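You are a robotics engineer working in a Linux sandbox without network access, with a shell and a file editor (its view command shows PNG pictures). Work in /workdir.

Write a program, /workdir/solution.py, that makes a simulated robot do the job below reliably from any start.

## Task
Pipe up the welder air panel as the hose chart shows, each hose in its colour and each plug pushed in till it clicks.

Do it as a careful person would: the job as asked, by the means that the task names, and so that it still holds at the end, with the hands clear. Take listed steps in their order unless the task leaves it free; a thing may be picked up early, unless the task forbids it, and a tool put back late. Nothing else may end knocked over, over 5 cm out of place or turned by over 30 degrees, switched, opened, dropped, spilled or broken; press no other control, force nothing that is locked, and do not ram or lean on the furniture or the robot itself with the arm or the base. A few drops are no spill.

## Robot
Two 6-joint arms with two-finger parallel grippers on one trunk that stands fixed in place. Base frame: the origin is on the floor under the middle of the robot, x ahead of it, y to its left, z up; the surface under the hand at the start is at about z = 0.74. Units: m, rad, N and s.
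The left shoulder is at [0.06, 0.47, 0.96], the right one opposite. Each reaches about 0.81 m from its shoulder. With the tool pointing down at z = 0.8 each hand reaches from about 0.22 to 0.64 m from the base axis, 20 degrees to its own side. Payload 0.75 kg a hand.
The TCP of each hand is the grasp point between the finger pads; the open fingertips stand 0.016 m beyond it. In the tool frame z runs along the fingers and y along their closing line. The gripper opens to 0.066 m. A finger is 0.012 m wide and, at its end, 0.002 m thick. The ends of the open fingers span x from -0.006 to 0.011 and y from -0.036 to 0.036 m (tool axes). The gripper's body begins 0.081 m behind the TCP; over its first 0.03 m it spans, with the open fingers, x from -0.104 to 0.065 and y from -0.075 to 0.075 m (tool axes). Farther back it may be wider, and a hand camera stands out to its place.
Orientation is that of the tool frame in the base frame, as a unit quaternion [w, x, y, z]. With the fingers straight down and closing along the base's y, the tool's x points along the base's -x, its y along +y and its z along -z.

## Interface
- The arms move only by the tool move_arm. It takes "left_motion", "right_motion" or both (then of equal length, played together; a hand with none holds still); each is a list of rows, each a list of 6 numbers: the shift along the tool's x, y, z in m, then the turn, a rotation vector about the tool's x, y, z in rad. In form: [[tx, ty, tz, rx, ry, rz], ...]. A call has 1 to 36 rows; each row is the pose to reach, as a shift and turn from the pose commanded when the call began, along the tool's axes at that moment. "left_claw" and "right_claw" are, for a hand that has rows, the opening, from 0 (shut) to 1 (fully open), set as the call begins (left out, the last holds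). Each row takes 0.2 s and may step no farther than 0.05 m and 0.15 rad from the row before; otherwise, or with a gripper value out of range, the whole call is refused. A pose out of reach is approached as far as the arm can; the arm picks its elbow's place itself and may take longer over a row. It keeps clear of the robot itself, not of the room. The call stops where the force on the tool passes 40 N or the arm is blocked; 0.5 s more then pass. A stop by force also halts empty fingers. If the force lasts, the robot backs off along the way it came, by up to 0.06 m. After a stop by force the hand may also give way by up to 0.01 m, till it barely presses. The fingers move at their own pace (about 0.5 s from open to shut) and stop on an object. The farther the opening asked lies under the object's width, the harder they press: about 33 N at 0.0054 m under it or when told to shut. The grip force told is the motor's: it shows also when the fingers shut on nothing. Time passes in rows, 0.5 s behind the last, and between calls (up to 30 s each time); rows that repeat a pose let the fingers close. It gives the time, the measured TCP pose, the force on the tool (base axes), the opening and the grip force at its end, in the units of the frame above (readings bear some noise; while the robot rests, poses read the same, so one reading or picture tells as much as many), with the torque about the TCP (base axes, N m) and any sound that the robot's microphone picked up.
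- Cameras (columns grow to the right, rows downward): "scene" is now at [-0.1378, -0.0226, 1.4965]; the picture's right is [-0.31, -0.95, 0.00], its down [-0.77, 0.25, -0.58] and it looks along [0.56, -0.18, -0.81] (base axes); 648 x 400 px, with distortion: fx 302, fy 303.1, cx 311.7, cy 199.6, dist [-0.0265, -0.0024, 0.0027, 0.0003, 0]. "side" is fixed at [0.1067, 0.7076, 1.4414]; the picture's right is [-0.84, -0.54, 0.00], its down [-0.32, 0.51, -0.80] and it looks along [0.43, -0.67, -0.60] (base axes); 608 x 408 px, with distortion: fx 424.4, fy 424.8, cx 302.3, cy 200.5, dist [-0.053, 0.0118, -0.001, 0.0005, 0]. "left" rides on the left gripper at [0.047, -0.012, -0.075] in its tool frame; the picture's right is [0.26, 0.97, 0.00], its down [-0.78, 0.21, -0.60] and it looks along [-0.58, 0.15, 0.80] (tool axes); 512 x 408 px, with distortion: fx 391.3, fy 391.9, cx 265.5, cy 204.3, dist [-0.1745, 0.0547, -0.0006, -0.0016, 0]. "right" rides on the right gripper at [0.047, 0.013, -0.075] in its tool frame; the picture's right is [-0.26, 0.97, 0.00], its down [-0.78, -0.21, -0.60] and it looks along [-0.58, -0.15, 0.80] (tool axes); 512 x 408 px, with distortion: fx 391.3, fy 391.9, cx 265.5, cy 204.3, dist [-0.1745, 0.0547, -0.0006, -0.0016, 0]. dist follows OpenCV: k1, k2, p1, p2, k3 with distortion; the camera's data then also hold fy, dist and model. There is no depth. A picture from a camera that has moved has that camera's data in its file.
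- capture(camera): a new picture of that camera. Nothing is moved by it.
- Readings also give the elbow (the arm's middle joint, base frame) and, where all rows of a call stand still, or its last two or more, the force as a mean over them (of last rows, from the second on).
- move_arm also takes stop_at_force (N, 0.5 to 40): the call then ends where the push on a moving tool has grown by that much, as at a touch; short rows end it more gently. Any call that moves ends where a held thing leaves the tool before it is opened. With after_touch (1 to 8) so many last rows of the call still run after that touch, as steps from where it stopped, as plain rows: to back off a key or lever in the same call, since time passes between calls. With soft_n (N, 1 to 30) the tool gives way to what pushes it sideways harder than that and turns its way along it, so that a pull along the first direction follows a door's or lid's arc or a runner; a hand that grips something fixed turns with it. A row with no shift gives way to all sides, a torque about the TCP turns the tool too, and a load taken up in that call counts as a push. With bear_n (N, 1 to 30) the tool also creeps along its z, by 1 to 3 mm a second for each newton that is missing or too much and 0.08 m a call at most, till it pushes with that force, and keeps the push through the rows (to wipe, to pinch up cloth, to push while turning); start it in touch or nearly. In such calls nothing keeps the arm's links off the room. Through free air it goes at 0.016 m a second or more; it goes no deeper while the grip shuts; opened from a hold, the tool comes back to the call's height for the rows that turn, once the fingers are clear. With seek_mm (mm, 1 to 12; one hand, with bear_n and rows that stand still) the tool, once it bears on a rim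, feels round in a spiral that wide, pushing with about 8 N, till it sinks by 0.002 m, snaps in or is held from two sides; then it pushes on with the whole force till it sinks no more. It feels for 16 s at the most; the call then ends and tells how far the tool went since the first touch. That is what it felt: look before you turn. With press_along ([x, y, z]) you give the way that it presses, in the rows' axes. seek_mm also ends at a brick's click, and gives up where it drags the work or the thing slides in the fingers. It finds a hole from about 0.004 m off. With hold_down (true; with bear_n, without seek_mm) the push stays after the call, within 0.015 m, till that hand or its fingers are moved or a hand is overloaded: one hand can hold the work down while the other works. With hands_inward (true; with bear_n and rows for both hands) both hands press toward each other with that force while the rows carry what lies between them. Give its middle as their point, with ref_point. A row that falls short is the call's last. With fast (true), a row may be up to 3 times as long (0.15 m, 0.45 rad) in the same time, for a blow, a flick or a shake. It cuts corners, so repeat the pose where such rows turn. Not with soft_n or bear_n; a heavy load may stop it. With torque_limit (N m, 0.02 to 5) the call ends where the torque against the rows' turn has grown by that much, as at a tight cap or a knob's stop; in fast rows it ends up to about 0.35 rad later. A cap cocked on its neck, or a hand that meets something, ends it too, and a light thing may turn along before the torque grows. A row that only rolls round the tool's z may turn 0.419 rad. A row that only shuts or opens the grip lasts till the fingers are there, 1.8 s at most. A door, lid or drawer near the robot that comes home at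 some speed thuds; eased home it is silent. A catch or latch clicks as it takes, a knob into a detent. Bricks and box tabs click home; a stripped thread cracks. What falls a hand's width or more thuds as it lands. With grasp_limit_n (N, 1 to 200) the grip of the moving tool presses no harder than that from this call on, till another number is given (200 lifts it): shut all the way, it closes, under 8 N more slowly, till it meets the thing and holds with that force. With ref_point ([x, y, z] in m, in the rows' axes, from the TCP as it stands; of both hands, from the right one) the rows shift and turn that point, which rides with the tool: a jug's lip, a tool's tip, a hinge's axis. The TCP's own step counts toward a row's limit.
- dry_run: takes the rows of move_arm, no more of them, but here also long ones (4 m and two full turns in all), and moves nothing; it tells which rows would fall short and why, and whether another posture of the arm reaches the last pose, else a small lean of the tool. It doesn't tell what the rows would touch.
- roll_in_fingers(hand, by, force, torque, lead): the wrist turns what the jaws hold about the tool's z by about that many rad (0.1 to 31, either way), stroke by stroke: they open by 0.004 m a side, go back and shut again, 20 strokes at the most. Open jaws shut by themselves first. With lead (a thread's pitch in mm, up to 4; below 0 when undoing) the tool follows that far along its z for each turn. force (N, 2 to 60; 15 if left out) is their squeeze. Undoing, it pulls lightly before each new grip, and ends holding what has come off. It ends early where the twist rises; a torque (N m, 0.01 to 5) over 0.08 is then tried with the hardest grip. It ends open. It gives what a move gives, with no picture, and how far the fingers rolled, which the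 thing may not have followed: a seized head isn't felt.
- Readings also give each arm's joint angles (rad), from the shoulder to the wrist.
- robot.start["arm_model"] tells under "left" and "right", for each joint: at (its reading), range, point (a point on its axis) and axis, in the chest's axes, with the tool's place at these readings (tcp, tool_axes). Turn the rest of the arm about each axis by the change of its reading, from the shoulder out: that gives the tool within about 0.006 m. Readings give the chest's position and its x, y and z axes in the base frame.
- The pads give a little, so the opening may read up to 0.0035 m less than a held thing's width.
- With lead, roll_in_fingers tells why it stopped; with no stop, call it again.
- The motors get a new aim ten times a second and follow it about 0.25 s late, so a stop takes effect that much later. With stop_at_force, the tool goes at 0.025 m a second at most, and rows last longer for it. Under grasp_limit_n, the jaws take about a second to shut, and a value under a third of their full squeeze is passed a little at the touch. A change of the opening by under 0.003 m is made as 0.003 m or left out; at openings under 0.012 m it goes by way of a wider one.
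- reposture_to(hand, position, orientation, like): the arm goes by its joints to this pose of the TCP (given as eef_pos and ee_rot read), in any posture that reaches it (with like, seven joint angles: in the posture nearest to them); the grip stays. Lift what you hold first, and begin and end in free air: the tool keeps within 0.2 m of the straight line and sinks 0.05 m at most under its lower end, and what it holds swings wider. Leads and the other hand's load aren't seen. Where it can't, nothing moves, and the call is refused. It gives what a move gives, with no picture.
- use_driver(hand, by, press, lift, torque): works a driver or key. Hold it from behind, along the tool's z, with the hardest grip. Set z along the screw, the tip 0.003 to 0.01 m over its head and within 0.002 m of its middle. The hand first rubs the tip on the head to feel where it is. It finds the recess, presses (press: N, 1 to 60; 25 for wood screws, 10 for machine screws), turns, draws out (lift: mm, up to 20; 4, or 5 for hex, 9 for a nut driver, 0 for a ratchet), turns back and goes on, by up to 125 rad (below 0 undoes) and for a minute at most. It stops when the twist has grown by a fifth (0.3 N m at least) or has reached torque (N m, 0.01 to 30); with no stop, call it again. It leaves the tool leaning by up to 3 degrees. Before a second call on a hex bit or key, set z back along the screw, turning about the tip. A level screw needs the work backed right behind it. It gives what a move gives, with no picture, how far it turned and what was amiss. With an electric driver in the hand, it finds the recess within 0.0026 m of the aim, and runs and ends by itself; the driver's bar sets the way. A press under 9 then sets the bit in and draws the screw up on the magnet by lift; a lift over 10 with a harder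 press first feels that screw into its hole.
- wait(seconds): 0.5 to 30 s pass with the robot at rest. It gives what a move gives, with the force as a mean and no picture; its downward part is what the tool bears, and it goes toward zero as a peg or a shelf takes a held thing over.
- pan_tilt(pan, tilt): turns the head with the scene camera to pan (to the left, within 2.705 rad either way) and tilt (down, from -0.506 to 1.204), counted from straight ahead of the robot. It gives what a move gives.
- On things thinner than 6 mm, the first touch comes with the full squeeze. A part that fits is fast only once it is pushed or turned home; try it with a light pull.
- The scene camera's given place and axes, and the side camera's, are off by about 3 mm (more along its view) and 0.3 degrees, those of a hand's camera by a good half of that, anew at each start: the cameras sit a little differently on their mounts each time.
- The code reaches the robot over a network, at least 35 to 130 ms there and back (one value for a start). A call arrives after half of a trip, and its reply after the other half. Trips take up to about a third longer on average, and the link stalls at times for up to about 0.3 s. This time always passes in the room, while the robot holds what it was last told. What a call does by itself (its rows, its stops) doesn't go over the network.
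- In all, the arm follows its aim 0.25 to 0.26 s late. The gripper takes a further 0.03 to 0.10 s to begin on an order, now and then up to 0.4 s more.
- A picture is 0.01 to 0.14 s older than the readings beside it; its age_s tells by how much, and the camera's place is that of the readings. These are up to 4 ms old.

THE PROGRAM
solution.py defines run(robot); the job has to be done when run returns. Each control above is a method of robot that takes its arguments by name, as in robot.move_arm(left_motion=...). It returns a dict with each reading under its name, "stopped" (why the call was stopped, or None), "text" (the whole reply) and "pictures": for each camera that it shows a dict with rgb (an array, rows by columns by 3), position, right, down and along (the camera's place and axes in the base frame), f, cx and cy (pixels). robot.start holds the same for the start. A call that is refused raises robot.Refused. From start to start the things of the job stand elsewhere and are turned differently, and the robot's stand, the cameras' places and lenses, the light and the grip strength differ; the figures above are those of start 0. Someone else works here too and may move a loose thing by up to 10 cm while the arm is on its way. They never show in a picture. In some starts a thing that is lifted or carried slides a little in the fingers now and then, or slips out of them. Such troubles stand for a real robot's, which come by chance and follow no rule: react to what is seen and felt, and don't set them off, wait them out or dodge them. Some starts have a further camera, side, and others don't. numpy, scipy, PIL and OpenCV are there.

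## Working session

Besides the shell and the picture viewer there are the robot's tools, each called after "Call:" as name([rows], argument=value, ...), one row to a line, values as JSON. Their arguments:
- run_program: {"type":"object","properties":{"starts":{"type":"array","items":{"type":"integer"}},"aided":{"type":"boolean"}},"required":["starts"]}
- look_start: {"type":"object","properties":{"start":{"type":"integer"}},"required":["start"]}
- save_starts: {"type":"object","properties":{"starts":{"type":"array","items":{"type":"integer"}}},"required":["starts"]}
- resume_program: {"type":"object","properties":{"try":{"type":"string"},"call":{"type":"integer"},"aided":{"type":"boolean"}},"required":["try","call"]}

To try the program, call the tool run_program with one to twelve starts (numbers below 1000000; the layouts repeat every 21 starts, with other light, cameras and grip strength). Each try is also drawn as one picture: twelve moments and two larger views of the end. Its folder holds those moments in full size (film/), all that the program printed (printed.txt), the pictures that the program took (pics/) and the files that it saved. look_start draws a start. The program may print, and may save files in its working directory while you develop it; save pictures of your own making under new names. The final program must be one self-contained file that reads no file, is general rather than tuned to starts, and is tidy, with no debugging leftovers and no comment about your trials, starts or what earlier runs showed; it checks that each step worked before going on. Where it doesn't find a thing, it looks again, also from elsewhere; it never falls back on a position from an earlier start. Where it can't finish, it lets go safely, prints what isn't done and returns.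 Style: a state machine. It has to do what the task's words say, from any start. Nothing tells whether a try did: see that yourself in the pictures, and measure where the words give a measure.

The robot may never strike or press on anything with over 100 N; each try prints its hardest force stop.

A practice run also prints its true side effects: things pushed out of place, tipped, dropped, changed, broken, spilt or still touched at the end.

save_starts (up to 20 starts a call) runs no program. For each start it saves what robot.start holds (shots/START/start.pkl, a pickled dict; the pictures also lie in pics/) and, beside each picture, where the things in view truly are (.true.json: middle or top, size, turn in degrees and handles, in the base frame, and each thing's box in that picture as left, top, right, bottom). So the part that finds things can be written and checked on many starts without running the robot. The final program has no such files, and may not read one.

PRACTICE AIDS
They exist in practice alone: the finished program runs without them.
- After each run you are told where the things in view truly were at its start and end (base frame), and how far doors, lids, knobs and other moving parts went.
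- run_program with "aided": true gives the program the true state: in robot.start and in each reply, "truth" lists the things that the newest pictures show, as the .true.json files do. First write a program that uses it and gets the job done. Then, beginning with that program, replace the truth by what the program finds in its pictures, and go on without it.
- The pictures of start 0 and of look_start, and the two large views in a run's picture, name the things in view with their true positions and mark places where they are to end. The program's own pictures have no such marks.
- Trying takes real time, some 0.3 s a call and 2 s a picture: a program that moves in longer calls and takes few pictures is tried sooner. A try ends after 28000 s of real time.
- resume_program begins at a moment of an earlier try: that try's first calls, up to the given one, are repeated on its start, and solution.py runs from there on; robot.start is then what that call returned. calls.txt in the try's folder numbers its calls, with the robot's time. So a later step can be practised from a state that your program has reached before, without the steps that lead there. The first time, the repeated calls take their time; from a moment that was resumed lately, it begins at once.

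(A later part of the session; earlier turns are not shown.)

```bash
cd /workdir; cat src/d_plan.py
```

```text
# ---------------------------------------------------------------- planning a grasp

# The point of a plug's axis by which it is held, and where that lies in tool axes.
GRIP_STATION, GRIP = -7 * MM, np.array([2 * MM, 0, 12.4 * MM])
# The fingers' opening around a plug, the same in a tight spot, and what it reads when they press on the sleeve.
GRIP_OPENING, TIGHT_OPENING, GRIP_GAP = 27 * MM, 21 * MM, 14.5 * MM
# The height of a plug's axis as it is carried over the others.
CARRY_Z = TABLE_Z + 85 * MM
RIGID = 2.0


def hold(axis, tilt, roll=0.0):
    """The tool's axes over a thing that points along axis, the fingers leaning forward by tilt."""
    return upright(axis) @ turn([roll, 0, 0]) @ turn([0, -tilt, 0]) @ np.diag([-1.0, 1, -1])


def backed(tool, distance):
    return shifted(tool, -distance * tool[:3, 2])


def grip_pose(plug, tilt, roll=0.0, skew=0.0):
    axes = turn(UP * skew) @ hold(plug.axis, tilt, roll)
    return pose(axes, plug.at(GRIP_STATION) - axes @ GRIP)


def port_pose(panel, port, held, depth, roll):
    """The tool's pose that has the held plug on the port's axis, its tip this deep inside."""
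    axes = panel.frame[:3, :3] @ turn([roll, 0, 0]) @ held.axes().T
    return pose(axes, panel.ports[port] + depth * panel.inward - axes @ held.at(TIP))


def park_pose(arm):
    return pose(hold(AHEAD, 0), (0.30, 0.47 * arm.side, 0.97))


def raised(arm, tool, height, branch):
    """The tool's pose at this height, its wrist drawn toward the shoulder as far as the arm's reach demands."""
    high = shifted(tool, (height - tool[2, 3]) * UP)
    away = unit((high[:3, 3] - arm.chain.shoulder) * [1, 1, 0])
    options = [pose(turn(lean * np.cross(away, UP)) @ high[:3, :3], high[:3, 3] - 0.25 * lean * away)
               for lean in np.arange(0, 0.55, 0.06)]
    costs = [strain(arm, [option], branch) + 2 * index for index, option in enumerate(options)]
    return options[np.argmin(costs)] if min(costs) < np.inf else tool


def view_pose(arm, point, distance, yaw=0.0):
    """An easy pose from which the hand's camera sees a point from this distance, after what it costs."""
    sight = place(arm.mount, distance * unit(np.array([0, -0.16, 1])))
    options = []
    for tilt, roll in itertools.product((-0.2, 0, 0.2), np.linspace(-0.45, 0.45, 7)):
        axes = hold(heading(yaw), tilt, roll)
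        tool = pose(axes, point - axes @ sight)
        options.append((strain(arm, [tool], 1) + (tilt / 0.2) ** 2 + (roll / 0.3) ** 2, tool))
    return min(options, key=lambda option: option[0])


def strain(arm, tools, branch):
    """How awkward the worst of these poses is for the arm."""
    worst = 0.0
    for tool in tools:
        joints = arm.solve(tool, branch)
        if joints is None:
            return np.inf
        excess = [(0.5 - abs(joints[4])) / 0.12, (1.15 - joints[2]) / 0.22, (abs(joints[3]) - 1.7) / 0.4,
                  (abs(joints[5]) - 2.4) / 0.3, (joints[1] - 1.05) / 0.08, (joints[2] - 2.6) / 0.15,
                  (tool[2, 3] < 0.87) * (0.25 - backed(tool, 0.1)[0, 3]) / 0.01, (0.24 - tool[0, 3]) / 0.01]
        worst = max(worst, np.sum(np.maximum(excess, 0) ** 2))
    return worst


def balls(points, radius, weight):
    """Obstacles as rows of (x, y, z, radius, how bad a touch is)."""
    return np.column_stack([points, np.tile([radius, weight], (len(points), 1))])


def panel_balls(panel):
    profile = [(0, -0.03), (0, -0.015), (0, 0), (0, 0.015), (0, 0.03), (0, 0.048), (0.008, 0.065), (0.008, 0.083),
               (0.008, 0.1), (0.03, 0.1), (0.06, 0.1), (0.13, 0.15), (0.13, 0.2), (0.13, 0.25)]
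    points = [(x, y, z) for x, z in profile for y in np.arange(-0.385, 0.386, 0.007)]
    return balls(place(panel.frame, points), 0.0, RIGID)


def plug_balls(plug, seated):
    body = balls([plug.at(along * MM) for along in (-15, -8, 0, 8)], PLUG_RADIUS, RIGID if seated else 0.8)
    lengths = np.arange(-24, -85, -6) * MM
    strand = plug.seam + lengths[:, None] * plug.axis
    strand[:, 2] = np.maximum(strand[:, 2] - 5 * (lengths - BOOT_END) ** 2, TABLE_Z + 3 * MM)
    return np.vstack([body, balls(strand, 3.5 * MM, 0.25)])


def crowding(tool, opening, obstacles):
    """How badly the gripper meets the obstacles, or catches them, when it closes on a plug from this opening."""
    x, y, z = ((obstacles[:, :3] - tool[:3, 3]) @ tool[:3, :3]).T
    y, rise = np.abs(y), np.clip((17 * MM - z) / (67 * MM), 0, 1.5)
    fingers = np.max([-3 * MM - 19 * MM * rise - x, x - 7 * MM - 13 * MM * rise, z - 17 * MM,
                      y - opening / 2 - 1.5 * MM - 28.5 * MM * rise], axis=0)
    body = np.max([-0.104 - x, x - 0.065, y - 0.075, z + 0.081], axis=0)
    clearance = np.minimum(fingers, body) - obstacles[:, 3]
    if np.any((clearance < 0.5 * MM) & (obstacles[:, 4] >= RIGID)):
        return np.inf
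    caught = np.sum((fingers < 2 * MM) & (y < opening / 2))
    touches = obstacles[:, 4] * (np.clip(4 * MM - clearance, 0, 9 * MM) / (2.5 * MM)) ** 2
    return np.max(touches, initial=0) + 4 * min(caught, 5)


def plan_insertion(arm, branch, held, panel, port, obstacles):
    """The best roll about the port's axis with which to push the held plug in, after its cost."""
    options = []
    for roll in np.linspace(-0.48, 0.48, 9):
        ready, home = (port_pose(panel, port, held, depth, roll) for depth in (-0.03, SEATED_DEPTH))
        cost = strain(arm, [ready, home, backed(home, 0.04)], branch) + (roll / 0.25) ** 2
        options.append((cost + crowding(home, TIGHT_OPENING, obstacles) if cost < np.inf else cost, roll))
    return min(options)


class Grasp(typing.NamedTuple):
    """A way to take a plug; skew turns the fingers from its heading, and they turn it along as they close.

    With a leash, the fingers take the hose that far behind the sleeve, as if a plug lay there.
    """

    cost: float
    arm: Arm
    branch: int
    tilt: float
    roll: float
    skew: float
    opening: float
    target: Plug
    leash: float = 0.0

    @property
    def on_bench(self):
        return bool(self.target.at(GRIP_STATION)[2] < REST_Z + 6 * MM)

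    def pose(self):
        """The tool's pose; on the bench, the fingertips go down to just over it."""
        tool = grip_pose(self.target, self.tilt, self.roll, self.skew)
        if not self.on_bench:
            return tool
        tips = [place(tool, (FINGER + [0, self.opening / 2, 0]) * [1, side, 1])[:, 2].min() for side in (-1, 1)]
        return shifted(tool, (TABLE_Z + 1.2 * MM - min(tips)) * UP)

    def costed(self, obstacles):
        """The same, with the cost of the arm's posture and of what is in the way."""
        tool = self.pose()
        cost = self.cost + crowding(tool, self.opening, obstacles)
        if cost < np.inf:
            cost += strain(self.arm, [tool, backed(tool, 0.04), shifted(tool, 0.07 * UP)], self.branch)
        return self._replace(cost=cost)


def plan_grasps(arms, plug, panel, port, obstacles):
    """The ways to take the plug, each costed together with pushing it into its port."""
    lying = plug.seam[2] < TABLE_Z + 3 * PLUG_RADIUS
    rolls = np.linspace(-1, 1, 5) * (0.12 if lying else 0.48)
    skews = (0,) if panel.depth(plug, port) > 0 else (0, -0.2, 0.2, -0.4, 0.4, -0.6, 0.6)
    nearby = obstacles[np.linalg.norm(obstacles[:, :2] - plug.seam[:2], axis=1) < 0.2]
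    grasps = []
    for arm, branch, tilt in itertools.product(arms, (1, -1), np.arange(0.25, 0.86, 0.1)):
        held = plug.moved(np.linalg.inv(grip_pose(plug, tilt)))
        cost = min(plan_insertion(arm, branch, held, panel, port, obstacles)[0], 16)
        cost += ((tilt - 0.58) / 0.17) ** 2 + (branch < 0)
        for roll, skew, opening in itertools.product(rolls, skews, (GRIP_OPENING, TIGHT_OPENING)):
            extra = (roll / rolls[-1]) ** 2 + (skew / 0.17) ** 2 + 1.5 * (opening < GRIP_OPENING)
            grasps.append(Grasp(cost + extra, arm, branch, tilt, roll, skew, opening + 0.025 * abs(skew), plug).costed(nearby))
    return grasps


def hose_target(colour, point, yaw):
    """The plug that the fingers would take if it lay in place of this point of a hose."""
    return Plug(colour, np.append(point[:2], REST_Z) - GRIP_STATION * heading(yaw), heading(yaw))


def plan_leashes(arms, plug, strand, length, obstacles):
    """The ways to take the traced hose behind a plug, best about this far from the boot."""
    nearby = obstacles[np.linalg.norm(obstacles[:, :2] - plug.seam[:2], axis=1) < 0.28]
    grasps = []
    for index, (*point, yaw, ridge) in list(enumerate(strand, 1))[2:]:
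        target, along = hose_target(plug.colour, point, yaw), index * HOSE_STEP
        for arm, tilt, skew in itertools.product(arms, (0, 0.25, 0.5), (0, -0.4, 0.4)):
            cost = ((along - length) / 0.025) ** 2 + (tilt / 0.3) ** 2 + (skew / 0.3) ** 2 + 20 * (ridge < 0.25)
            leash = along + GRIP_STATION - BOOT_END
            grasps.append(Grasp(cost, arm, 1, tilt, 0.0, skew, GRIP_OPENING, target, leash).costed(nearby))
    return grasps


def holding(held, plug, lift=0.0):
    """The tool's pose that has the held plug this far over the place of another."""
    axes = upright(plug.axis) @ held.axes().T
    return pose(axes, plug.seam + lift * UP - axes @ held.seam)


def relay_path(arm, held, panel, goal, landing):
    """The poses that lift a hose clear of the bench, and lay it down with its plugs at goal and landing.

    The other plug hangs below and comes down first; the hand then draws back and aside.
    """
    plug, lane = held.moved(arm.tool), panel.local(np.array([landing.seam, goal.seam]))
    spots = [Plug(plug.colour, plug.seam - (panel.local(plug.seam)[0] + 0.1) * panel.inward, plug.axis)]
    spots += [lying(panel, plug.colour, lane[1, 0] + ahead, lane[0, 1] + aside * (lane[1, 1] - lane[0, 1]))
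              for ahead, aside in ((0.07, -0.5), (0.08, -0.5), (0.06, 0.1), (0.03, 1), (0, 1.1))]
    tools = [holding(held, spot, lift) for spot, lift in zip(spots, (RELAY_LIFT, RELAY_LIFT, 0.175, 0.125, 0.065, 5 * MM))]
    return [shifted(arm.tool, 0.04 * UP)] + [raised(arm, tool, tool[2, 3], 1) for tool in tools[:3]] + tools[3:]


# ---------------------------------------------------------------- planning the order

# The lanes in which a hose may be laid out of the way, how far from the panel its plugs then lie,
# how far behind the boot it is held for that, and how high it is lifted.
LANES, LANE_DISTANCE, RELAY_LEASH, RELAY_LIFT = np.arange(-0.5, 0.51, 0.04), 0.14, 0.08, 0.27


class End:
    """One end of a hose: the port that it is meant for, and what is known of its plug.

    It is fresh while nothing was moved since it was seen, and tried once it has been put into its port.
    Snags are the setbacks since its hose was last laid anew.
    """

    def __init__(self, colour, port, panel):
        self.colour, self.port, self.partner, self.view = colour, port, None, None
        self.plug = lying(panel, colour, -0.12, Panel.SIDEWAYS[port])
        self.seated = self.fresh = self.tried = False
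        self.setbacks = self.snags = self.relays = self.pushes = self.looks = 0
        self.lost = True

    def __str__(self):
        return f"{self.colour} plug for port {self.port + 1}"

    def see(self, plug, view):
        self.plug, self.view, self.lost, self.fresh = plug, view, False, True

    def set_back(self):
        self.setbacks, self.snags = self.setbacks + 1, self.snags + 1

    @property
    def expected(self):
        """Where to look for its plug: a lost one lies near the hose's other plug."""
        return self.partner.plug if self.lost and not self.partner.lost else self.plug

    @property
    def waiting(self):
        return not self.seated and self.setbacks <= PATIENCE


class Step(typing.NamedTuple):
    """How to begin a loose hose: this end's plug goes into a port or, without one, to a goal on the bench.

    The hose's other plug is expected to come to lie at landing.
    """

    end: End
    port: typing.Optional[int]
    goal: Plug
    landing: Plug
    arm: typing.Optional[Arm] = None


def lying(panel, colour, ahead, sideways, yaw=0.0):
    """A plug on the bench, placed in the panel's frame."""
    return Plug(colour, np.append(place(panel.frame, (ahead, sideways, 0))[:2], REST_Z), turn(UP * yaw) @ panel.inward)


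def trailing(panel, colour, port, spread, least=0.0):
    """How a hose's loose plug lies when it is this far to the left of the port that holds the other one."""
    distance = np.interp(abs(spread), (0.075, 0.135, 0.18), (0.028, 0.075, 0.15))
    yaw = np.sign(spread) * np.interp(abs(spread), (0.045, 0.1, 0.135, 0.18), (0, 0.52, 0.78, 1.2))
    return lying(panel, colour, -max(distance, least), Panel.SIDEWAYS[port] + spread, yaw)


def course(first, second):
    """Points of the bench over which the hose with these two plugs runs."""
    share = np.linspace(0, 1, 48)[:, None]
    weights = np.hstack([(1 - share) ** 3, 3 * (1 - share) ** 2 * share, 3 * (1 - share) * share ** 2, share ** 3])
    curves = [weights @ [first.seam, first.at(-leg), second.at(-leg), second.seam] for leg in np.arange(0.05, 0.3, 0.02)]
    curve = min(curves, key=lambda points: abs(np.linalg.norm(np.diff(points, axis=0), axis=1).sum() - HOSE_LENGTH))
    return np.vstack([first.at(TIP), first.at(BARREL_END), curve, second.at(BARREL_END), second.at(TIP)])


def closeness(points, courses, reach):
    """For each course, from 0 to 1, how near it comes to these points as seen from above."""
    gaps = cdist(points[:, :2], np.vstack(courses)[:, :2]).min(0).reshape(len(courses), -1).min(1)
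    return np.clip(1 - gaps / reach, 0, 1) ** 2


def body(plug):
    return np.linspace(plug.at(SLEEVE_END), plug.at(TIP), 6)


def postures(arms, plug, rolls=(0.08,)):
    """The strain of holding the plug, for each of the arms' usual ways to do so, with the best of these rolls."""
    return np.array([min(strain(arm, [grip_pose(plug, tilt, -arm.side * roll)], branch) + (roll / 0.3) ** 2 for roll in rolls)
                     + (branch < 0) for arm in arms for tilt in (0.4, 0.6, 0.8) for branch in (1, -1)])


def port_postures(arms, panel, port):
    return postures(arms, panel.seated(None, port), (-0.3, 0, 0.24, 0.48))


def leash_strain(arm, plug, lifts):
    """The strain of holding the hose behind a plug at these heights."""
    tools = [grip_pose(plug.moved(pose(position=(BOOT_END - length) * plug.axis)), tilt)
             for length in (0.045, RELAY_LEASH) for tilt in (0, 0.35)]
    return min(strain(arm, [shifted(tool, lift * UP) for lift in lifts], 1) for tool in tools)


def stretch(first, second):
    """How awkward it is to bring a plug from one place to another, from the postures at both."""
    return min(np.maximum(first, second).min(), 25)


class Planner:
    """Plans the order of the loose hoses, and which of them are first laid into another lane.

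    A piped hose hovers over the bench, so no plug may come to be taken from under or close beside one.
    Each hose has a lie: its present one, or a lane. A choice names the lie of every loose hose.
    """

    def __init__(self, ends, panel, arms):
        self.panel, self.arms = panel, arms
        hoses = [(end, end.partner) for end in ends if end.port < end.partner.port]
        self.hoses = [hose for hose in hoses if all(end.waiting for end in hose)]
        self.lies = [[end.plug for end in hose] for hose in self.hoses]
        self.lies += [[lying(panel, None, -LANE_DISTANCE, lane + side * 0.025) for side in (1, -1)] for lane in LANES]
        piped = [[panel.seated(end.colour, end.port) for end in hose] for hose in self.hoses]
        piped += [[end.plug for end in hose] for hose in hoses if hose not in self.hoses]
        self.courses = [course(*plugs) for plugs in self.lies + piped]
        self.hovers = np.arange(len(self.courses)) >= len(self.lies)
        self.fixed = np.arange(len(self.lies) + len(self.hoses), len(self.courses))
        self.overlaps = np.array([closeness(points, self.courses, 0.04) for points in self.courses])
        self.in_port = [port_postures(arms, panel, port) for port in range(len(panel.ports))]
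        self.in_lie = [[postures(arms, plug) for plug in lie] for lie in self.lies]
        self.on_leash = [[{arm: leash_strain(arm, plug, (0, 0.04 if plug.colour else 0.15)) for arm in arms} for plug in lie]
                         for lie in self.lies]
        self.trailing, self.routes, self.relay, self.order = map(functools.cache, (self.trailing, self.routes, self.relay, self.order))

    def trailing(self, port, spread):
        plug = trailing(self.panel, None, port, spread)
        return plug, postures(self.arms, plug), closeness(body(plug), self.courses, 0.085)

    def side(self, lie, first):
        """To which side of this one of its plugs the other one lies: 1 for left, -1 for right."""
        plug, other = self.lies[lie][first], self.lies[lie][1 - first]
        return 1 if (other.seam - plug.seam) @ upright(plug.axis)[:, 1] > 0 else -1

    def routes(self, index, lie):
        """The ways to begin a hose from a lie: steps, their own costs, and what each other course adds to them.

        The legs must not cross. The other plug slides forward in its lane, unless the hose draws it along.
        """
        steps, costs, tables, panel = [], [], [], self.panel
        for first, end in enumerate(self.hoses[index]):
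            plug, other, side = self.lies[lie][first], self.lies[lie][1 - first], self.side(lie, first)
            port, other_port = sorted((end.port, end.partner.port))[::-side]
            apart = side * (other.seam - panel.ports[port]) @ panel.left
            landing, on_landing, beside = self.trailing(port, side * np.interp(apart, (0, 0.2), (0.04, 0.13)).round(2))
            steps.append(Step(end, port, panel.seated(end.colour, port), Plug(end.colour, landing.seam, landing.axis)))
            cramped = np.clip(2 - np.linalg.norm(plug.seam - other.seam) / 0.017, 0, 1)
            costs.append(stretch(self.in_lie[lie][first], self.in_port[port])
                         + stretch(on_landing, self.in_port[other_port])
                         + np.interp(apart, (-0.05, 0.025, 0.06, 0.13, 0.25, 0.5), (12, 4, 1.5, 0, 0, 10))
                         + (lie == index) * (3 * end.snags + 2 * end.lost + 4 * cramped))
            sweep = np.linspace(other.seam, landing.seam, 12)
            tables.append(closeness(body(plug), self.courses, 0.055) * np.where(self.hovers, 18, 5)
                          + beside * np.where(self.hovers, 14, 3)
                          + closeness(sweep, self.courses, 0.03) * np.where(self.hovers, 4, 2)
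                          + self.overlaps[lie] * np.where(self.hovers, 2, 1))
        return steps, np.array(costs), np.array(tables)

    def relay(self, index, lie):
        """The best way to lay a hose into a lane, after its cost."""
        options = []
        for (first, end), arm in itertools.product(enumerate(self.hoses[index]), self.arms):
            second = int(self.side(index, first) > 0)
            goal, landing = (Plug(end.colour, self.lies[lie][k].seam, self.panel.inward) for k in (second, 1 - second))
            cost = 3 + 4 * end.relays + 0.5 * end.snags + np.linalg.norm(goal.seam - end.plug.seam) / 0.3
            cost += self.on_leash[index][first][arm] + self.on_leash[lie][second][arm]
            options.append((cost, Step(end, None, goal, landing, arm)))
        return min(options, key=lambda option: option[0])

    def order(self, choice):
        """The cost of a choice with the best order of piping, and the step that this order begins with."""
        count = len(choice)
        each, subsets = np.arange(count), np.arange(2 ** count)
        done, costs = subsets >> each[:, None] & 1, []
        for index, lie in enumerate(choice):
            _, own, table = self.routes(index, lie)
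            others = (each != index)[:, None]
            cost = table[:, choice] @ (others * (1 - done)) + table[:, len(self.lies) + each] @ (others * done)
            costs.append(np.where(done[index], np.inf, cost + (own + table[:, self.fixed].sum(1))[:, None]))
        costs, rest = np.array(costs), np.zeros(len(subsets))
        for _ in each:
            totals = costs + 0.99 * rest[subsets | 1 << each[:, None]][:, None]
            rest = np.append(totals.min((0, 1))[:-1], 0)
        index, first = np.unravel_index(totals[..., 0].argmin(), (count, 2))

        moved = each != choice
        final, present = (self.overlaps[np.ix_(choice, lies)] * (1 - np.eye(count)) for lies in (choice, each))
        clashes = final[moved].sum() + np.minimum(present, present.T)[moved].sum()
        relays = sum(self.relay(index, choice[index])[0] for index in each[moved])
        return rest[0] + relays + 5 * clashes, self.routes(index, choice[index])[0][first]

    def next_step(self):
        """Searches the choices, with one relay more each round, and gives the first step of the best."""
        count = len(self.hoses)
        best = tuple(range(count))
        beam = [best]
        for _ in range(min(count, 5)):
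            wider = {choice[:index] + (lie,) + choice[index + 1:] for choice in beam for index in range(count)
                     for lie in range(count, len(self.lies)) if self.relay(index, lie)[0] < 30}
            beam = sorted(sorted(wider), key=lambda choice: self.order(choice)[0])[:10]
            best = min([best] + beam, key=lambda choice: self.order(choice)[0])
        moved = [index for index in range(count) if best[index] != index]
        if not moved:
            return self.order(best)[1]
        index = min(moved, key=lambda index: np.delete(self.overlaps[best[index], :count], index).sum())
        return self.relay(index, best[index])[1]


def plan_rest(arm, end, panel, arms, courses, obstacles, chance):
    """A free place on the bench for the held plug of a hose whose other plug is in its port."""
    side, home = np.sign(end.partner.port - end.port), port_postures(arms, panel, end.port)
    options = []
    for spread, least in itertools.product(np.arange(-0.17, 0.18, 0.01), (0.07, 0.1, 0.13)):
        plug = trailing(panel, end.colour, end.partner.port, side * spread, least)
        tool = holding(arm.held, plug, 2 * MM)
        cost = strain(arm, [tool, shifted(tool, 0.07 * UP)], arm.branch) + crowding(tool, 0.035, obstacles)
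        cost += stretch(postures(arms, plug), home) + 16 * closeness(body(plug), courses, 0.06).sum()
        cost += np.interp(spread, (-0.04, 0, 0.05, 0.13, 0.17), (6, 10, 0, 0, 1.5)) + min(end.setbacks, 3) * chance.random()
        options.append((cost, plug))
    return min(options, key=lambda option: option[0])[1]
```

```bash
cd /workdir; cat src/c_arm.py
```

```text
# ---------------------------------------------------------------- the arms

class Chain:
    """The kinematics of one arm: swing, lift and elbow, then a wrist of twist, bend and spin."""

    USED = [0, 1, 3, 4, 5, 6]

    def __init__(self, model, chest, side):
        points = np.vstack([model["point"], model["tcp"]])[[1, 3, 5, 7]] + chest
        self.signs = np.array([-side, 1, 1, -side, 1, -side])
        self.low, self.high = np.array(model["range"])[self.USED].T
        self.shoulder = points[0]
        self.upper, self.fore, self.hand = np.linalg.norm(np.diff(points, axis=0), axis=1)
        upper = (points[1] - points[0]) @ turn(UP * self.signs[0] * model["at"][0])
        self.crank = np.arctan2(upper[0], upper[2]) - model["at"][1]

    def forward(self, joints):
        swing, lift, elbow, twist, bend, spin = joints * self.signs
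        base = turn(UP * swing)
        upper, fore = base @ turn(LEFT * (lift + self.crank)), base @ turn(LEFT * (lift + elbow))
        axes = fore @ turn(UP * twist) @ turn(LEFT * bend) @ turn(UP * spin)
        return pose(axes, self.shoulder + self.upper * upper[:, 2] + self.fore * fore[:, 2] + self.hand * axes[:, 2])

    def inverse(self, tool, branch):
        """The joint angles for a tool pose with the wrist bent to this side (1 or -1), or None."""
        wrist = tool[:3, 3] - self.hand * tool[:3, 2] - self.shoulder
        span = np.linalg.norm(wrist)
        if not 0.05 < span < self.upper + self.fore:
            return None
        swing, slope = np.arctan2(wrist[1], wrist[0]), np.arccos(wrist[2] / span)
        excess = (self.upper ** 2 - self.fore ** 2) / span
        lift = slope - np.arccos((span + excess) / (2 * self.upper)) - self.crank
        pitch = slope + np.arccos((span - excess) / (2 * self.fore))
        rest = (turn(UP * swing) @ turn(LEFT * pitch)).T @ tool[:3, :3]
        twist = np.arctan2(branch * rest[1, 2], branch * rest[0, 2])
        spin = np.arctan2(branch * rest[2, 1], -branch * rest[2, 0])
        bend = branch * np.arccos(np.clip(rest[2, 2], -1, 1))
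        return self.signs * [swing, lift, pitch - lift, twist, bend, spin]


class Calibration:
    """A Kalman filter over the panel's place and, per arm, its joints' errors and its camera's seat.

    A joint's error is a lasting zero and a play that changes as the arm moves.
    """

    PANEL = np.array([8 * MM, 7 * MM, 0.012, 0.5 * MM])
    ZEROS = np.array([0.025, 0.01, 0.01, 0.05, 0.04, 0.05])
    PLAY = np.array([0.0015, 0.0015, 0.0015, 0.003, 0.003, 0.003])
    SEAT = np.array([2 * MM] * 3 + [0.003] * 3)

    def __init__(self, panel):
        self.state = np.concatenate([panel, np.zeros(36)])
        self.spread = np.diag(np.concatenate([self.PANEL] + [self.ZEROS, self.PLAY, self.SEAT] * 2) ** 2)
        self.postures = dict.fromkeys(HANDS, np.zeros(6))

    @property
    def panel(self):
        return Panel(*self.state[:4])

    @staticmethod
    def slots(arm):
        return np.append(np.arange(4), 4 + 18 * HANDS.index(arm.hand) + np.arange(18))

    def errors(self, arm):
        return self.state[self.slots(arm)[4:16]].reshape(2, 6).sum(0)

    def frames(self, arm, values=None):
        """The true poses of the arm's tool and camera."""
        values = self.state[self.slots(arm)] if values is None else values
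        tool = arm.chain.forward(arm.joints + values[4:10] + values[10:16])
        return tool, tool @ pose(turn(values[19:22]), values[16:19]) @ arm.mount

    def fade(self, arm):
        """Forgets the play as far as the arm has moved since its last picture."""
        kept = 0.95 * np.exp(-np.linalg.norm(arm.joints - self.postures[arm.hand]) / 0.5)
        play = self.slots(arm)[10:16]
        self.postures[arm.hand] = arm.joints
        self.state[play] *= kept
        self.spread[play] *= kept
        self.spread[:, play] *= kept
        self.spread[play, play] += (1 - kept ** 2) * self.PLAY ** 2

    def learn(self, arm, view):
        """Learns from the rings in a hand picture; gives the ports whose rings it has used."""
        slots = self.slots(arm)
        prior, spread = self.state[slots], self.spread[np.ix_(slots, slots)]

        def expected(values):
            ports, camera = Panel(*values[:4]).ports, self.frames(arm, values)[1]
            distances = np.linalg.norm(ports - camera[:3, 3], axis=1)
            return np.column_stack([view.project(ports, camera), np.log(distances)]).ravel()

        def fit(rings):
            rows = np.concatenate([3 * port + np.arange(3) for port in rings])
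            readings = np.concatenate([ring[0] for ring in rings.values()])
            noise, values = block_diag(*[ring[1] for ring in rings.values()]), prior
            for _ in range(3):
                slopes = jacobian(expected, values)[rows]
                surprise = readings - expected(values)[rows] + slopes @ (values - prior)
                weight = np.linalg.inv(slopes @ spread @ slopes.T + noise)
                values = prior + spread @ slopes.T @ weight @ surprise
            return surprise @ weight @ surprise, slopes, weight, surprise

        panel = self.panel
        seen = [(spot[0], measure_ring(view, panel, place(panel.frame, np.append(0, spot))))
                for spot in spot_rings(view, panel)]
        seen = [(across, ring) for across, ring in seen if ring is not None]
        namings = set()
        for shift in np.arange(-0.05, 0.051, 0.004):
            misses = np.abs(np.array([across + shift for across, _ in seen])[:, None] - Panel.SIDEWAYS)
            namings.add(tuple((k, row.argmin()) for k, row in enumerate(misses) if row.min() < 0.012))
        fits = []
        for naming in namings - {()}:
            rings = {port: seen[k][1] for k, port in naming}
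            cost, *rest = fit(rings)
            if cost < 25 + 8 * len(rings):
                fits.append((cost - 20 * len(rings), rings, rest))
        if not fits:
            return []
        _, rings, (slopes, weight, surprise) = min(fits, key=lambda entry: entry[0])
        gain = self.spread[:, slots] @ slopes.T @ weight
        self.state = self.state + gain @ surprise
        self.spread = self.spread - gain @ slopes @ self.spread[slots]
        return sorted(rings)


class Arm:
    """One arm: what it reads, where it truly is, what it holds, and moves in true poses."""

    # How far each joint gives way to a torque, in rad per N m.
    GIVE = np.array([4.7, 3.6, 2.5, 16, 4.5, 30]) * 1e-3

    def __init__(self, robot, hand):
        self.robot, self.hand = robot, hand
        self.side = 1 if hand == "left" else -1
        self.chain = Chain(robot.start["arm_model"][hand], robot.start["chest position"], self.side)
        self.calibration = self.held = None
        self.clicked = False
        self.take(robot.start)
        self.aim, self.astray = self.read, True
        self.mount = np.linalg.inv(self.read) @ View(robot.start["pictures"][hand]).frame

    def take(self, reply):
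        w, x, y, z = reply[self.hand + "_ee_rot"]
        self.branch = 1 if reply[self.hand + "_joint angles"][5] > 0 else -1
        self.read = pose(Rotation.from_quat([x, y, z, w]).as_matrix(), reply[self.hand + "_eef_pos"])
        self.gap = reply[self.hand + "_finger_gap"]
        self.force = np.array(reply[self.hand + "_ft_force"])
        self.listen(reply)

    def listen(self, reply):
        """Notes whether a plug has clicked home, and has not popped out again."""
        heard = str(reply.get("heard"))
        self.clicked = (self.clicked or "snap" in heard or "click" in heard) and "pop" not in heard

    @property
    def joints(self):
        return self.chain.inverse(self.read, self.branch)

    @property
    def errors(self):
        return np.zeros(6) if self.calibration is None else self.calibration.errors(self)

    @property
    def tool(self):
        return self.chain.forward(self.joints + self.errors)

    def lags(self, joints):
        """How far friction and weight make each joint trail its aim when it rises and when it falls."""
        lever = self.chain.upper * np.sin(joints[1] + self.chain.crank)
        return 1e-3 * np.array([[4, 1 - 25 * lever, 0.5, 2, 5, 1.5], [-4, -24 - 95 * lever, -11.5, -2, -4, -1.5]])

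    def give(self, force, point):
        """How far each joint gives way when this point of the tool presses with this force."""
        return self.GIVE * (force @ jacobian(lambda joints: place(self.chain.forward(joints), point), self.joints + self.errors))

    def solve(self, goal, branch):
        """The joint readings at which the tool is truly at goal, or None if the arm works badly there."""
        joints = self.chain.inverse(goal, branch)
        if joints is None:
            return None
        joints = joints - self.errors
        inside = np.all((joints > self.chain.low + 0.04) & (joints < self.chain.high - 0.04))
        return joints if inside and joints[2] > 0.6 and branch * joints[4] > 0.2 and abs(joints[3]) < 2.5 else None

    def resting(self, joints):
        """The pose to command so that the arm comes to rest at these joint readings."""
        return self.chain.forward(joints + self.lags(joints).mean(0))

    def jump(self, joints):
        """Goes to a posture by the joints, after which the commanded pose is known exactly."""
        if joints is None:
            raise Trouble("the pose is out of reach")
        aim = self.resting(joints)
        x, y, z, w = Rotation.from_matrix(aim[:3, :3]).as_quat().tolist()
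        reply = self.robot.reposture_to(hand=self.hand, position=aim[:3, 3].tolist(), orientation=[w, x, y, z],
                                        like=np.insert(joints, 2, 0).tolist())
        self.take(reply)
        self.aim, self.astray = aim, False
        if reply["stopped"]:
            self.aim, self.astray = self.resting(self.joints), True
            raise Trouble("the arm was stopped: " + str(reply["stopped"]))

    def send(self, aims, opening=None):
        """Commands read poses, one a row."""
        steps = [np.linalg.inv(self.aim) @ aim for aim in aims]
        order = {self.hand + "_motion": [np.append(step[:3, 3], turn_vector(step[:3, :3])).tolist() for step in steps]}
        if opening is not None:
            order[self.hand + "_claw"] = float(np.clip(opening / FULL_OPENING, 0, 1))
        reply = self.robot.move_arm(**order)
        self.take(reply)
        self.aim = aims[-1]
        if "now the measured one" in reply["text"]:
            self.aim, self.astray = self.resting(self.joints), True
        return reply

    @property
    def lead(self):
        """How far each joint's aim is ahead of it now."""
        return self.chain.inverse(self.aim, self.branch) - self.joints

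    def slide(self, goal, lead, pulse=False):
        """One short step to a true pose with this lead, which is exact while no joint turns back.

        A pulse stays there for a moment only and takes the step back.
        """
        joints = self.chain.inverse(goal, self.branch)
        if joints is None:
            raise Trouble("the pose is out of reach")
        aim = self.chain.forward(joints - self.errors + lead)
        aims = [between(self.aim, aim, share) for share in shares(self.aim, aim, 0.04, 0.12)]
        return self.send(aims + [aim, aim] + aims[::-1] + [self.aim] if pulse else aims)

    def grip(self, opening):
        self.send([self.aim] * 2, opening)

    def path(self, goals, step):
        """Joint angles along straight lines through true poses; bad stretches are bridged by the joints."""
        stations, tool = [self.joints], self.tool
        for goal in goals:
            for share in shares(tool, goal, step, 0.12):
                joints = self.solve(between(tool, goal, share), self.branch)
                if joints is not None:
                    count = int(np.abs(joints - stations[-1]).max() / 0.2) + 1
                    stations += list(np.linspace(stations[-1], joints, count + 1)[1:])
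            tool = goal
        if joints is None:
            raise Trouble("the pose is out of reach")
        return stations

    def move(self, goals, step=0.028, opening=None):
        """Moves the tool through true poses, leading each joint by its lag."""
        stations = self.path(goals, step)
        way, aims = np.zeros(6), [self.aim]
        for before, joints in zip(stations, stations[1:]):
            way = np.where(np.abs(joints - before) > 7e-4, np.sign(joints - before), way)
            rising, falling = self.lags(joints)
            aim = self.chain.forward(joints + (rising * (1 + way) + falling * (1 - way)) / 2)
            aims += [between(aims[-1], aim, share) for share in shares(aims[-1], aim, 0.048, 0.145)]
        for first in range(1, len(aims), 36):
            reply = self.send(aims[first:first + 36], opening)
            if reply["stopped"]:
                break
        return reply

    def travel(self, goals, **options):
        """A move through free air, which has to arrive."""
        reply = self.move(goals, **options)
        if reply["stopped"]:
            raise Trouble("the move was stopped: " + str(reply["stopped"]))
        if np.linalg.norm((self.tool - goals[-1])[:3, 3]) > 0.02:
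            self.astray = True
            raise Trouble("the hand did not arrive")

    def feel(self, goals):
        """Goes down through true poses in short steps, until the fingers stand on something."""
        for goal in goals:
            if self.force[2] > 9:
                break
            self.slide(goal, self.lead)
        if self.force[2] > 9 or self.astray:
            self.move([shifted(self.tool, 0.3 * MM * UP)])

    def look(self, hidden=()):
        """A picture from the hand's camera, placed where it truly is, with these plugs blanked out.

        It also measures how the held plug lies between the fingers.
        """
        reply = self.robot.capture(camera=self.hand)
        self.listen(reply)
        view = View(reply["pictures"][self.hand])
        self.read = view.frame @ np.linalg.inv(self.mount)
        self.calibration.fade(self)
        view.tool, view.frame = self.calibration.frames(self)
        for side in (-1, 1):
            view.hide(place(view.tool, (FINGER + [0, self.gap / 2, 0]) * [1, side, 1]), 4)
        held = [] if self.held is None else [fit_held(view, self.held).moved(view.tool)]
        view.bare = view.open.copy()
        for plug in held + list(hidden):
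            for corners in plug.hulls():
                view.hide(corners, 1)
        before = view.frame
        view.rings = self.calibration.learn(self, view)
        view.tool, view.frame = self.calibration.frames(self)
        for plug in held:
            self.held = plug.moved(np.linalg.inv(view.tool) @ view.frame @ np.linalg.inv(before))
        return view


def shares(first, second, step, angle):
    """Equal parts of the way between two poses, none longer than step or turning more than angle."""
    spin = np.linalg.norm(turn_vector(first[:3, :3].T @ second[:3, :3]))
    count = int(np.ceil(max(np.linalg.norm((second - first)[:3, 3]) / step, spin / angle, 1e-6)))
    return np.arange(1, count + 1) / count
```

```bash
cd /workdir/dev; for n in 47 48 49; do echo "=== $n"; python tr.py 014_start$n | sed 's/\]o0/]/; s/ \[[0-9]* [a-z]* [-0-9.]* s[0-9.]*\]//g' | cut -c1-170; done
```

```text
=== 47

red2 t=43 #21 l 0.00 c0.0 at [-123 326 6]/7/1 s1.00 leash 97 >[-140 445 8] g4.4
red2 t=68 #37 l 0.00 c0.0 at [-139 389 7]/4/0 s1.01 leash 97 >[-140 445 8] g4.8
red12 t=101 #56 r 0.00 c0.0 at [-64 -128 7]/12/-0 s0.96 leash 97 >[-140 -485 8] g4.4
yellow4 t=146 #76 l 0.00 c0.0 at [-162 159 7]/14/1 s0.99 leash 97 >[-140 75 8] g4.8
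green8 t=184 #96 r 0.00 c0.0 at [-48 33 8]/4/0 s1.00 leash 97 >[-140 -165 8] g4.8
yellow4 t=226 #118 r 0.00 c0.0 at [-169 61 8]/-22/-0 s0.97 leash 97 >[-140 -5 8] g3.7
blue0 t=263 #137 l 0.00 c0.0 at [-135 283 7]/1/-0 s0.99 leash 97 >[-140 155 8] g5.4
blue0 t=289 #154 l 0.00 c0.0 at [-140 206 7]/-0/-0 s0.96 leash 97 >[-140 155 8] g4.8
blue0 t=321 #173 l 0.55 o21 c4.3 at [-137 209 7]/1/0 s0.95 >[-56 241 8] g14.6 {-0.8,0.4>18.3 f32/12!}
blue3 t=356 #203 l 0.55 r0.12 k0.2 o32 c3.6 at [-48 259 7]/-30/1 s0.98 g15.0 {0.6,-0.6>16.9 f32/17!}
yellow4 t=392 #233 l 0.65 r-0.06 c1.0 at [-136 48 8]/2/0 s0.98 >[-71 41 8] g15.0 {1.3,-0.5>16.5 f32/16!}
yellow7 t=444 #270 r 0.55 r0.06 c0.8 at [-157 -53 8]/-71/-8 s0.84 g14.6
 !t=453 #280 carry: the plug sits badly in the fingers
 SET_DOWN yellow7 t=457 #280 g24.1
yellow7 t=471 #287 r 0.55 r0.12 k0.2 o32 c3.7 at [-103 37 8]/-59/-1 s0.97 g15.0 {0.9,0.1>16.8 f32/15!}
black5 t=508 #317 r 0.65 c2.6 at [-114 -6 7]/8/1 s0.67 >[-71 -13 8] g14.6 {0.8,1.0>15.5 f32/13!}
black6 t=549 #349 r 0.65 r0.12 k0.4 o31 c11.7 at [-32 0 7]/-28/0 s0.70 g0.0
 !t=549 #349 grasp: the fingers closed to 0.0 mm
black6 t=568 #360 r 0.55 r0.12 k0.4 o37 c10.2 at [-33 0 7]/-27/-0 s0.66 g0.0
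 !t=568 #360 grasp: the fingers closed to 0.0 mm
black6 t=585 #371 r 0.50 k0.4 c8.6 at [-33 0 7]/-27/0 s0.73 leash 79 g4.8
 SET_DOWN black6 t=594 #379
black6 t=609 #386 r 0.55 c3.0 at [-132 -18 8]/-53/0 s0.70 g14.6 {0.2,-0.1>16.3 f41/15!}
green8 t=648 #417 r 0.65 o21 c2.8 at [-139 -104 7]/3/1 s0.95 >[-40 -111 8] g14.6 {1.4,-0.2>19.6 f41/15}
green8 t=685 #449 r 0.55 r-0.24 c0.3 at [-14 -21 50]/1/-0 s0.84 g14.6 <#457   heard:!> {?,?>15.8 f27/0}
green10 t=704 #464 r 0.55 c0.1 at [-85 -147 7]/-47/-0 s0.96 g14.6 {-0.3,0.5>14.6 f41/13}
green10 t=738 #494 r 0.55 c0.1 at [-14 -117 49]/1/1 s0.83 g15.0 {?,?>18.8 f48/9!}
yellow9 t=764 #511 r 0.55 r0.06 k0.2 o32 c2.4 at [-73 -234 8]/35/1 s0.98 >[-71 -193 8] g15.0 {-0.3,0.0>16.3 f41/14!}
yellow11 t=803 #543 r 0.55 c2.9 at [-78 -170 8]/-38/-1 s0.94 g15.0 {-1.2,-0.7>17.9 f41/13!}
blue13 t=839 #573 r 0.55 r-0.12 k-0.2 o32 c4.0 at [-173 -330 8]/-5/1 s0.98 >[-40 -345 8] g15.0 {0.7,0.6>15.9 f32/13!}
blue14 t=874 #603 r 0.55 c1.7 at [-153 -398 7]/-75/-0 s0.95 g14.6 {-0.5,-0.2>16.3 f41/12}
blue14 t=908 #633 r 0.55 r-0.24 c2.6 at [-13 -310 50]/0/-1 s0.82 g14.6 {?,?>20.3 f48/10}
red12 t=936 #654 r b-1 0.75 c4.2 at [-148 -473 7]/-17/1 s0.92 >[-71 -343 8] g15.0 {-0.5,0.4>14.7 f24/14!}
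red15 t=978 #686 r 0.25 k-0.4 c3.8 at [-99 -313 8]/-77/1 s0.75 leash 73 g0.0
 !t=978 #686 grasp: the fingers closed to 0.0 mm
red15 t=1002 #702 r 0.25 c6.1 at [-32 -275 7]/-42/0 s0.82 leash 91 g4.4
 SET_DOWN red15 t=1010 #710 <#711 stop r24>
red15 t=1027 #718 r 0.35 c2.9 at [-125 -357 9]/-89/-14 s1.00 g15.0 {-0.7,-0.3>14.6 f41/15}
red15 t=1063 #751 r 0.35 r0.24 c3.1 at [-15 -350 48]/-1/0 s0.79 g14.6 {?,?>16.9 f48/4 STOP}
red2 t=1091 #772 l 0.65 r0.06 o21 c7.3 at [-137 387 7]/4/-0 s0.91 >[-55 365 8] g14.3 {0.5,0.5>18.8 f41/20}
red2 t=1128 #805 l 0.55 c0.0 at [-12 256 48]/-0/0 s0.86 g15.0 {?,?>18.4 f37/6!}
red1 t=1147 #821 l 0.35 r-0.12 c5.8 at [-90 390 7]/53/1 s1.00 g15.0 {0.1,0.3>17.8 f41/15!}
 INSPECT  t=1177 #848 [1
=== 48

red2 t=47 #23 l 0.00 c0.0 at [-168 325 6]/-18/1 s0.96 leash 97 >[-140 445 8] g5.3
red2 t=72 #39 l 0.00 c0.0 at [-138 392 7]/4/1 s0.96 leash 97 >[-140 445 8] g5.3
yellow4 t=104 #58 l 0.00 c0.1 at [-43 107 8]/0/-0 s0.96 leash 103 >[-140 115 8] g4.6
red15 t=141 #78 r 0.00 c0.0 at [-125 -172 8]/-17/0 s0.99 leash 97 >[-140 -435 8] g5.1
green10 t=178 #97 r 0.00 c0.9 at [-135 50 7]/-12/0 s0.94 leash 103 >[-140 -165 8] g4.6
yellow4 t=219 #117 l 0.00 c0.0 at [-139 178 8]/6/0 s0.95 leash 97 >[-140 75 8] g4.4
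blue3 t=250 #136 l 0.00 c0.0 at [-114 204 6]/0/1 s0.99 leash 97 >[-140 525 8] g5.1
red2 t=284 #154 l 0.55 c0.0 at [-59 325 6]/14/2 s0.98 >[-40 345 8] g14.7 {-0.2,0.2>17.4 f41/21!}
red1 t=320 #186 l 0.65 c0.6 at [-50 384 6]/38/1 s0.95 g15.0 {-0.1,-0.1>16.3 f24/12!}
yellow7 t=361 #216 r 0.65 r0.06 o21 c6.4 at [-134 128 8]/21/2 s0.97 >[-47 121 8] g14.7 {0.4,0.1>15.7 f41/16!}
yellow4 t=404 #249 l 0.55 r-0.06 c0.6 at [-85 171 7]/54/1 s1.00 g14.7 {-0.7,-0.1>15.5 f24/11!}
black5 t=452 #283 r 0.75 r0.06 k0.2 o32 c11.2 at [-49 -32 8]/-5/0 s0.83 >[-71 -13 8] g14.7 {1.6,0.7>15.6 f32/15!}
black6 t=496 #316 l 0.65 r-0.06 c4.7 at [-25 92 7]/8/1 s0.77 g14.3
 !t=502 #324 carry: the plug sits badly in the fingers
 SET_DOWN black6 t=504 #324
black6 t=521 #331 l 0.55 r0.12 k0.2 o32 c6.5 at [-139 -23 7]/-77/-8 s0.64 g15.0 {-0.7,0.0>15.5 f41/17 STOP}
black6 t=560 #365 l 0.55 r-0.24 c2.4 at [-15 64 50]/-1/-1 s0.56 g15.0 <#372 stop r3>
 !t=566 #365 align: the move was stopped
black6 t=578 #381 l 0.55 r-0.24 c2.1 at [-15 63 50]/-1/-1 s0.54 g14.5 {?,?>15.1 f37/3!}
green8 t=608 #399 r 0.55 o21 c2.4 at [-137 -99 6]/5/2 s0.96 >[-32 -101 8] g14.7 {0.6,0.2>15.5 f41/17}
green8 t=644 #431 r 0.65 r0.24 c0.5 at [-16 -21 50]/0/-1 s0.89 g14.3 {?,?>15.3 f37/7!}
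green10 t=665 #447 r 0.65 c0.2 at [-49 -117 7]/-28/1 s0.90 g14.7 {-0.1,0.1>14.5 f41/12}
green10 t=697 #477 r 0.55 c0.0 at [-14 -117 49]/0/-1 s0.83 g14.7 <#485   heard:!> {?,?>17.0 f27/-2}
yellow9 t=719 #492 r 0.45 r-0.12 c5.8 at [-135 -221 10]/19/9 s1.00 >[-71 -193 8] g15.0 {0.6,-0.1>16.6 f32/17!}
yellow11 t=755 #523 r 0.45 c0.6 at [-130 -163 9]/-94/-17 s0.96 g15.0 {0.1,-0.5>17.5 f41/13!}
blue13 t=795 #555 r 0.75 c4.6 at [-29 -397 7]/-28/0 s0.87 >[-55 -365 8] g14.7 {0.6,-0.2>14.9 f24/15!}
blue14 t=828 #584 r 0.55 c1.0 at [-82 -390 8]/-44/0 s0.93 g15.0 {0.1,-0.6>17.8 f41/15!}
blue3 t=876 #624 l b-1 0.75 o21 c11.1 at [-136 463 6]/-0/1 s0.88 >[-71 343 8] g14.3
 !t=884 #634 carry: the plug sits badly in the fingers
 SET_DOWN blue3 t=888 #634
red12 t=909 #645 r b-1 0.75 o21 c8.6 at [-128 -446 8]/-1/1 s0.87 >[-71 -343 8] g14.7 {-0.3,1.0>15.8 f24/13!}
red15 t=944 #674 r 0.25 r0.06 c4.9 at [-113 -365 7]/-58/0 s1.01 g14.5 {0.8,-0.2>17.9 f41/18!}
 !t=992 #717 approach: there is no room for the fingers
blue0 t=997 #719 l 0.00 c1.3 at [-196 450 7]/-30/-1 s0.93 leash 91 >[-140 395 8] g4.4
blue3 t=1024 #738 l 0.45 r0.06 c1.4 at [-142 370 7]/-11/1 s0.89 >[-71 343 8] g14.7 {-0.8,-0.8>18.4 f41/17}
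blue3 t=1061 #771 l 0.65 c0.2 at [-15 213 49]/-1/1 s0.83 g14.3 {?,?>15.9 f37/7!}
blue0 t=1081 #787 l 0.45 r-0.12 c4.4 at [-66 363 6]/44/1 s0.97 g15.0 {0.3,-0.3>16.8 f41/16!}
 INSPECT  t=1109 #814 [1
=== 49

red2 t=40 #21 l 0.00 c0.0 at [-76 308 7]/-24/-0 s1.01 leash 97 >[-140 445 8] g4.6
red15 t=80 #41 r 0.00 c0.0 at [-141 -124 8]/1/1 s0.96 leash 97 >[-140 -485 8] g4.8
green10 t=118 #60 r 0.25 c2.7 at [-122 30 8]/6/1 s0.96 leash 97 >[-140 -115 8] g5.1
yellow9 t=149 #78 r 0.00 c0.0 at [-110 -220 8]/10/0 s0.94 leash 97 >[-140 -285 8] g4.6
yellow7 t=184 #97 l 0.55 c0.0 at [-38 99 8]/0/0 s0.97 >[-47 121 8] g14.7 {-0.3,-0.0>16.9 f41/16!}
yellow4 t=220 #129 l 0.65 c0.4 at [-27 79 8]/10/-0 s0.94 g14.7 {1.1,-0.5>16.6 f32/14!}
red2 t=278 #176 l 0.00 c0.0 at [-94 385 8]/-83/2 s1.01 leash 97 >[-140 445 8] g0.0
 !t=278 #176 grasp: the fingers closed to 0.0 mm
red1 t=306 #196 l 0.00 c0.0 at [-93 382 9]/-92/1 s1.03 leash 97 >[-140 445 8] g4.6
blue0 t=338 #214 l 0.55 r0.06 c2.3 at [-174 277 7]/16/2 s1.00 >[-40 261 8] g14.7 {0.3,-0.8>16.5 f24/13!}
blue3 t=372 #244 l 0.65 r-0.06 c1.4 at [-99 217 8]/-54/-0 s0.95 g15.0 {0.7,-0.7>17.0 f32/13!}
black5 t=411 #274 l 0.55 c0.2 at [-76 -34 8]/0/0 s0.84 >[-71 -13 8] g14.7 {0.6,0.1>17.8 f41/15!}
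black6 t=447 #305 l 0.65 c2.8 at [-27 58 8]/-6/0 s0.79 g14.7 {0.3,-0.7>17.1 f41/15!}
green8 t=484 #336 l 0.75 r-0.12 o21 c5.9 at [-136 -158 8]/-14/1 s0.92 >[-55 -131 8] g14.7 {-0.6,-1.0>14.7 f24/15!}
green10 t=524 #367 r 0.65 r0.06 k0.2 o32 c1.8 at [-26 -74 7]/-4/1 s0.94 g14.7 {0.7,-0.6>17.3 f41/14!}
yellow9 t=561 #398 r 0.65 o21 c6.5 at [-140 -227 9]/1/0 s0.88 >[-63 -183 8] g14.3 {0.9,-0.1>16.2 f41/15!}
yellow11 t=599 #431 r 0.65 o21 c4.9 at [-27 -97 8]/3/-0 s0.98 g0.0
 !t=599 #431 grasp: the fingers closed to 0.0 mm
yellow11 t=618 #444 r 0.65 c23.4 at [-25 -98 7]/5/1 s0.63 g5.5
 !t=618 #444 grasp: the fingers closed to 5.5 mm
yellow11 t=670 #474 r 0.25 c25.4 at [-27 -103 8]/2/0 s0.69 leash 85 g4.8
 SET_DOWN yellow11 t=678 #482
yellow11 t=692 #489 r 0.55 c2.6 at [-63 -169 8]/-26/-1 s0.98 g14.7 {-0.2,-0.1>16.6 f32/15!}
blue13 t=725 #519 r 0.55 c0.1 at [-91 -349 8]/-15/-0 s0.97 >[-48 -355 8] g14.7 {-0.5,-0.3>16.6 f32/15!}
blue14 t=760 #550 r 0.55 c0.3 at [-84 -388 8]/-46/-0 s0.98 g14.7 {0.7,-0.1>17.0 f32/12!}
red12 t=796 #582 r b-1 0.75 c3.2 at [-138 -419 8]/6/0 s0.85 >[-71 -343 8] g14.3 {0.2,1.0>16.0 f24/16!}
red15 t=834 #614 r 0.65 c24.0 at [-26 -255 8]/1/1 s0.95 g14.7 {1.9,-0.9>15.1 f41/20 STOP}
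 !t=859 #628 release: the hand did not arrive
 !t=869 #628 find: the arm was stopped: stopped (right hand): the held thing left the tool; the commanded pose 
red15 t=877 #649 r 0.55 r-0.24 c0.7 at [-13 -351 49]/1/0 s0.83 g14.7 {?,?>17.7 f37/14!}
red2 t=902 #668 l b-1 0.75 o21 c7.2 at [-137 389 7]/5/0 s0.96 >[-55 365 8] g14.7 {-2.3,-0.1>15.9 f41/13!}
red1 t=939 #700 l 0.55 r-0.06 k-0.2 o32 c6.7 at [-87 387 7]/49/1 s0.98 g15.0 {-0.6,-0.5>16.2 f32/13!}
 INSPECT  t=964 #725 [2 
```

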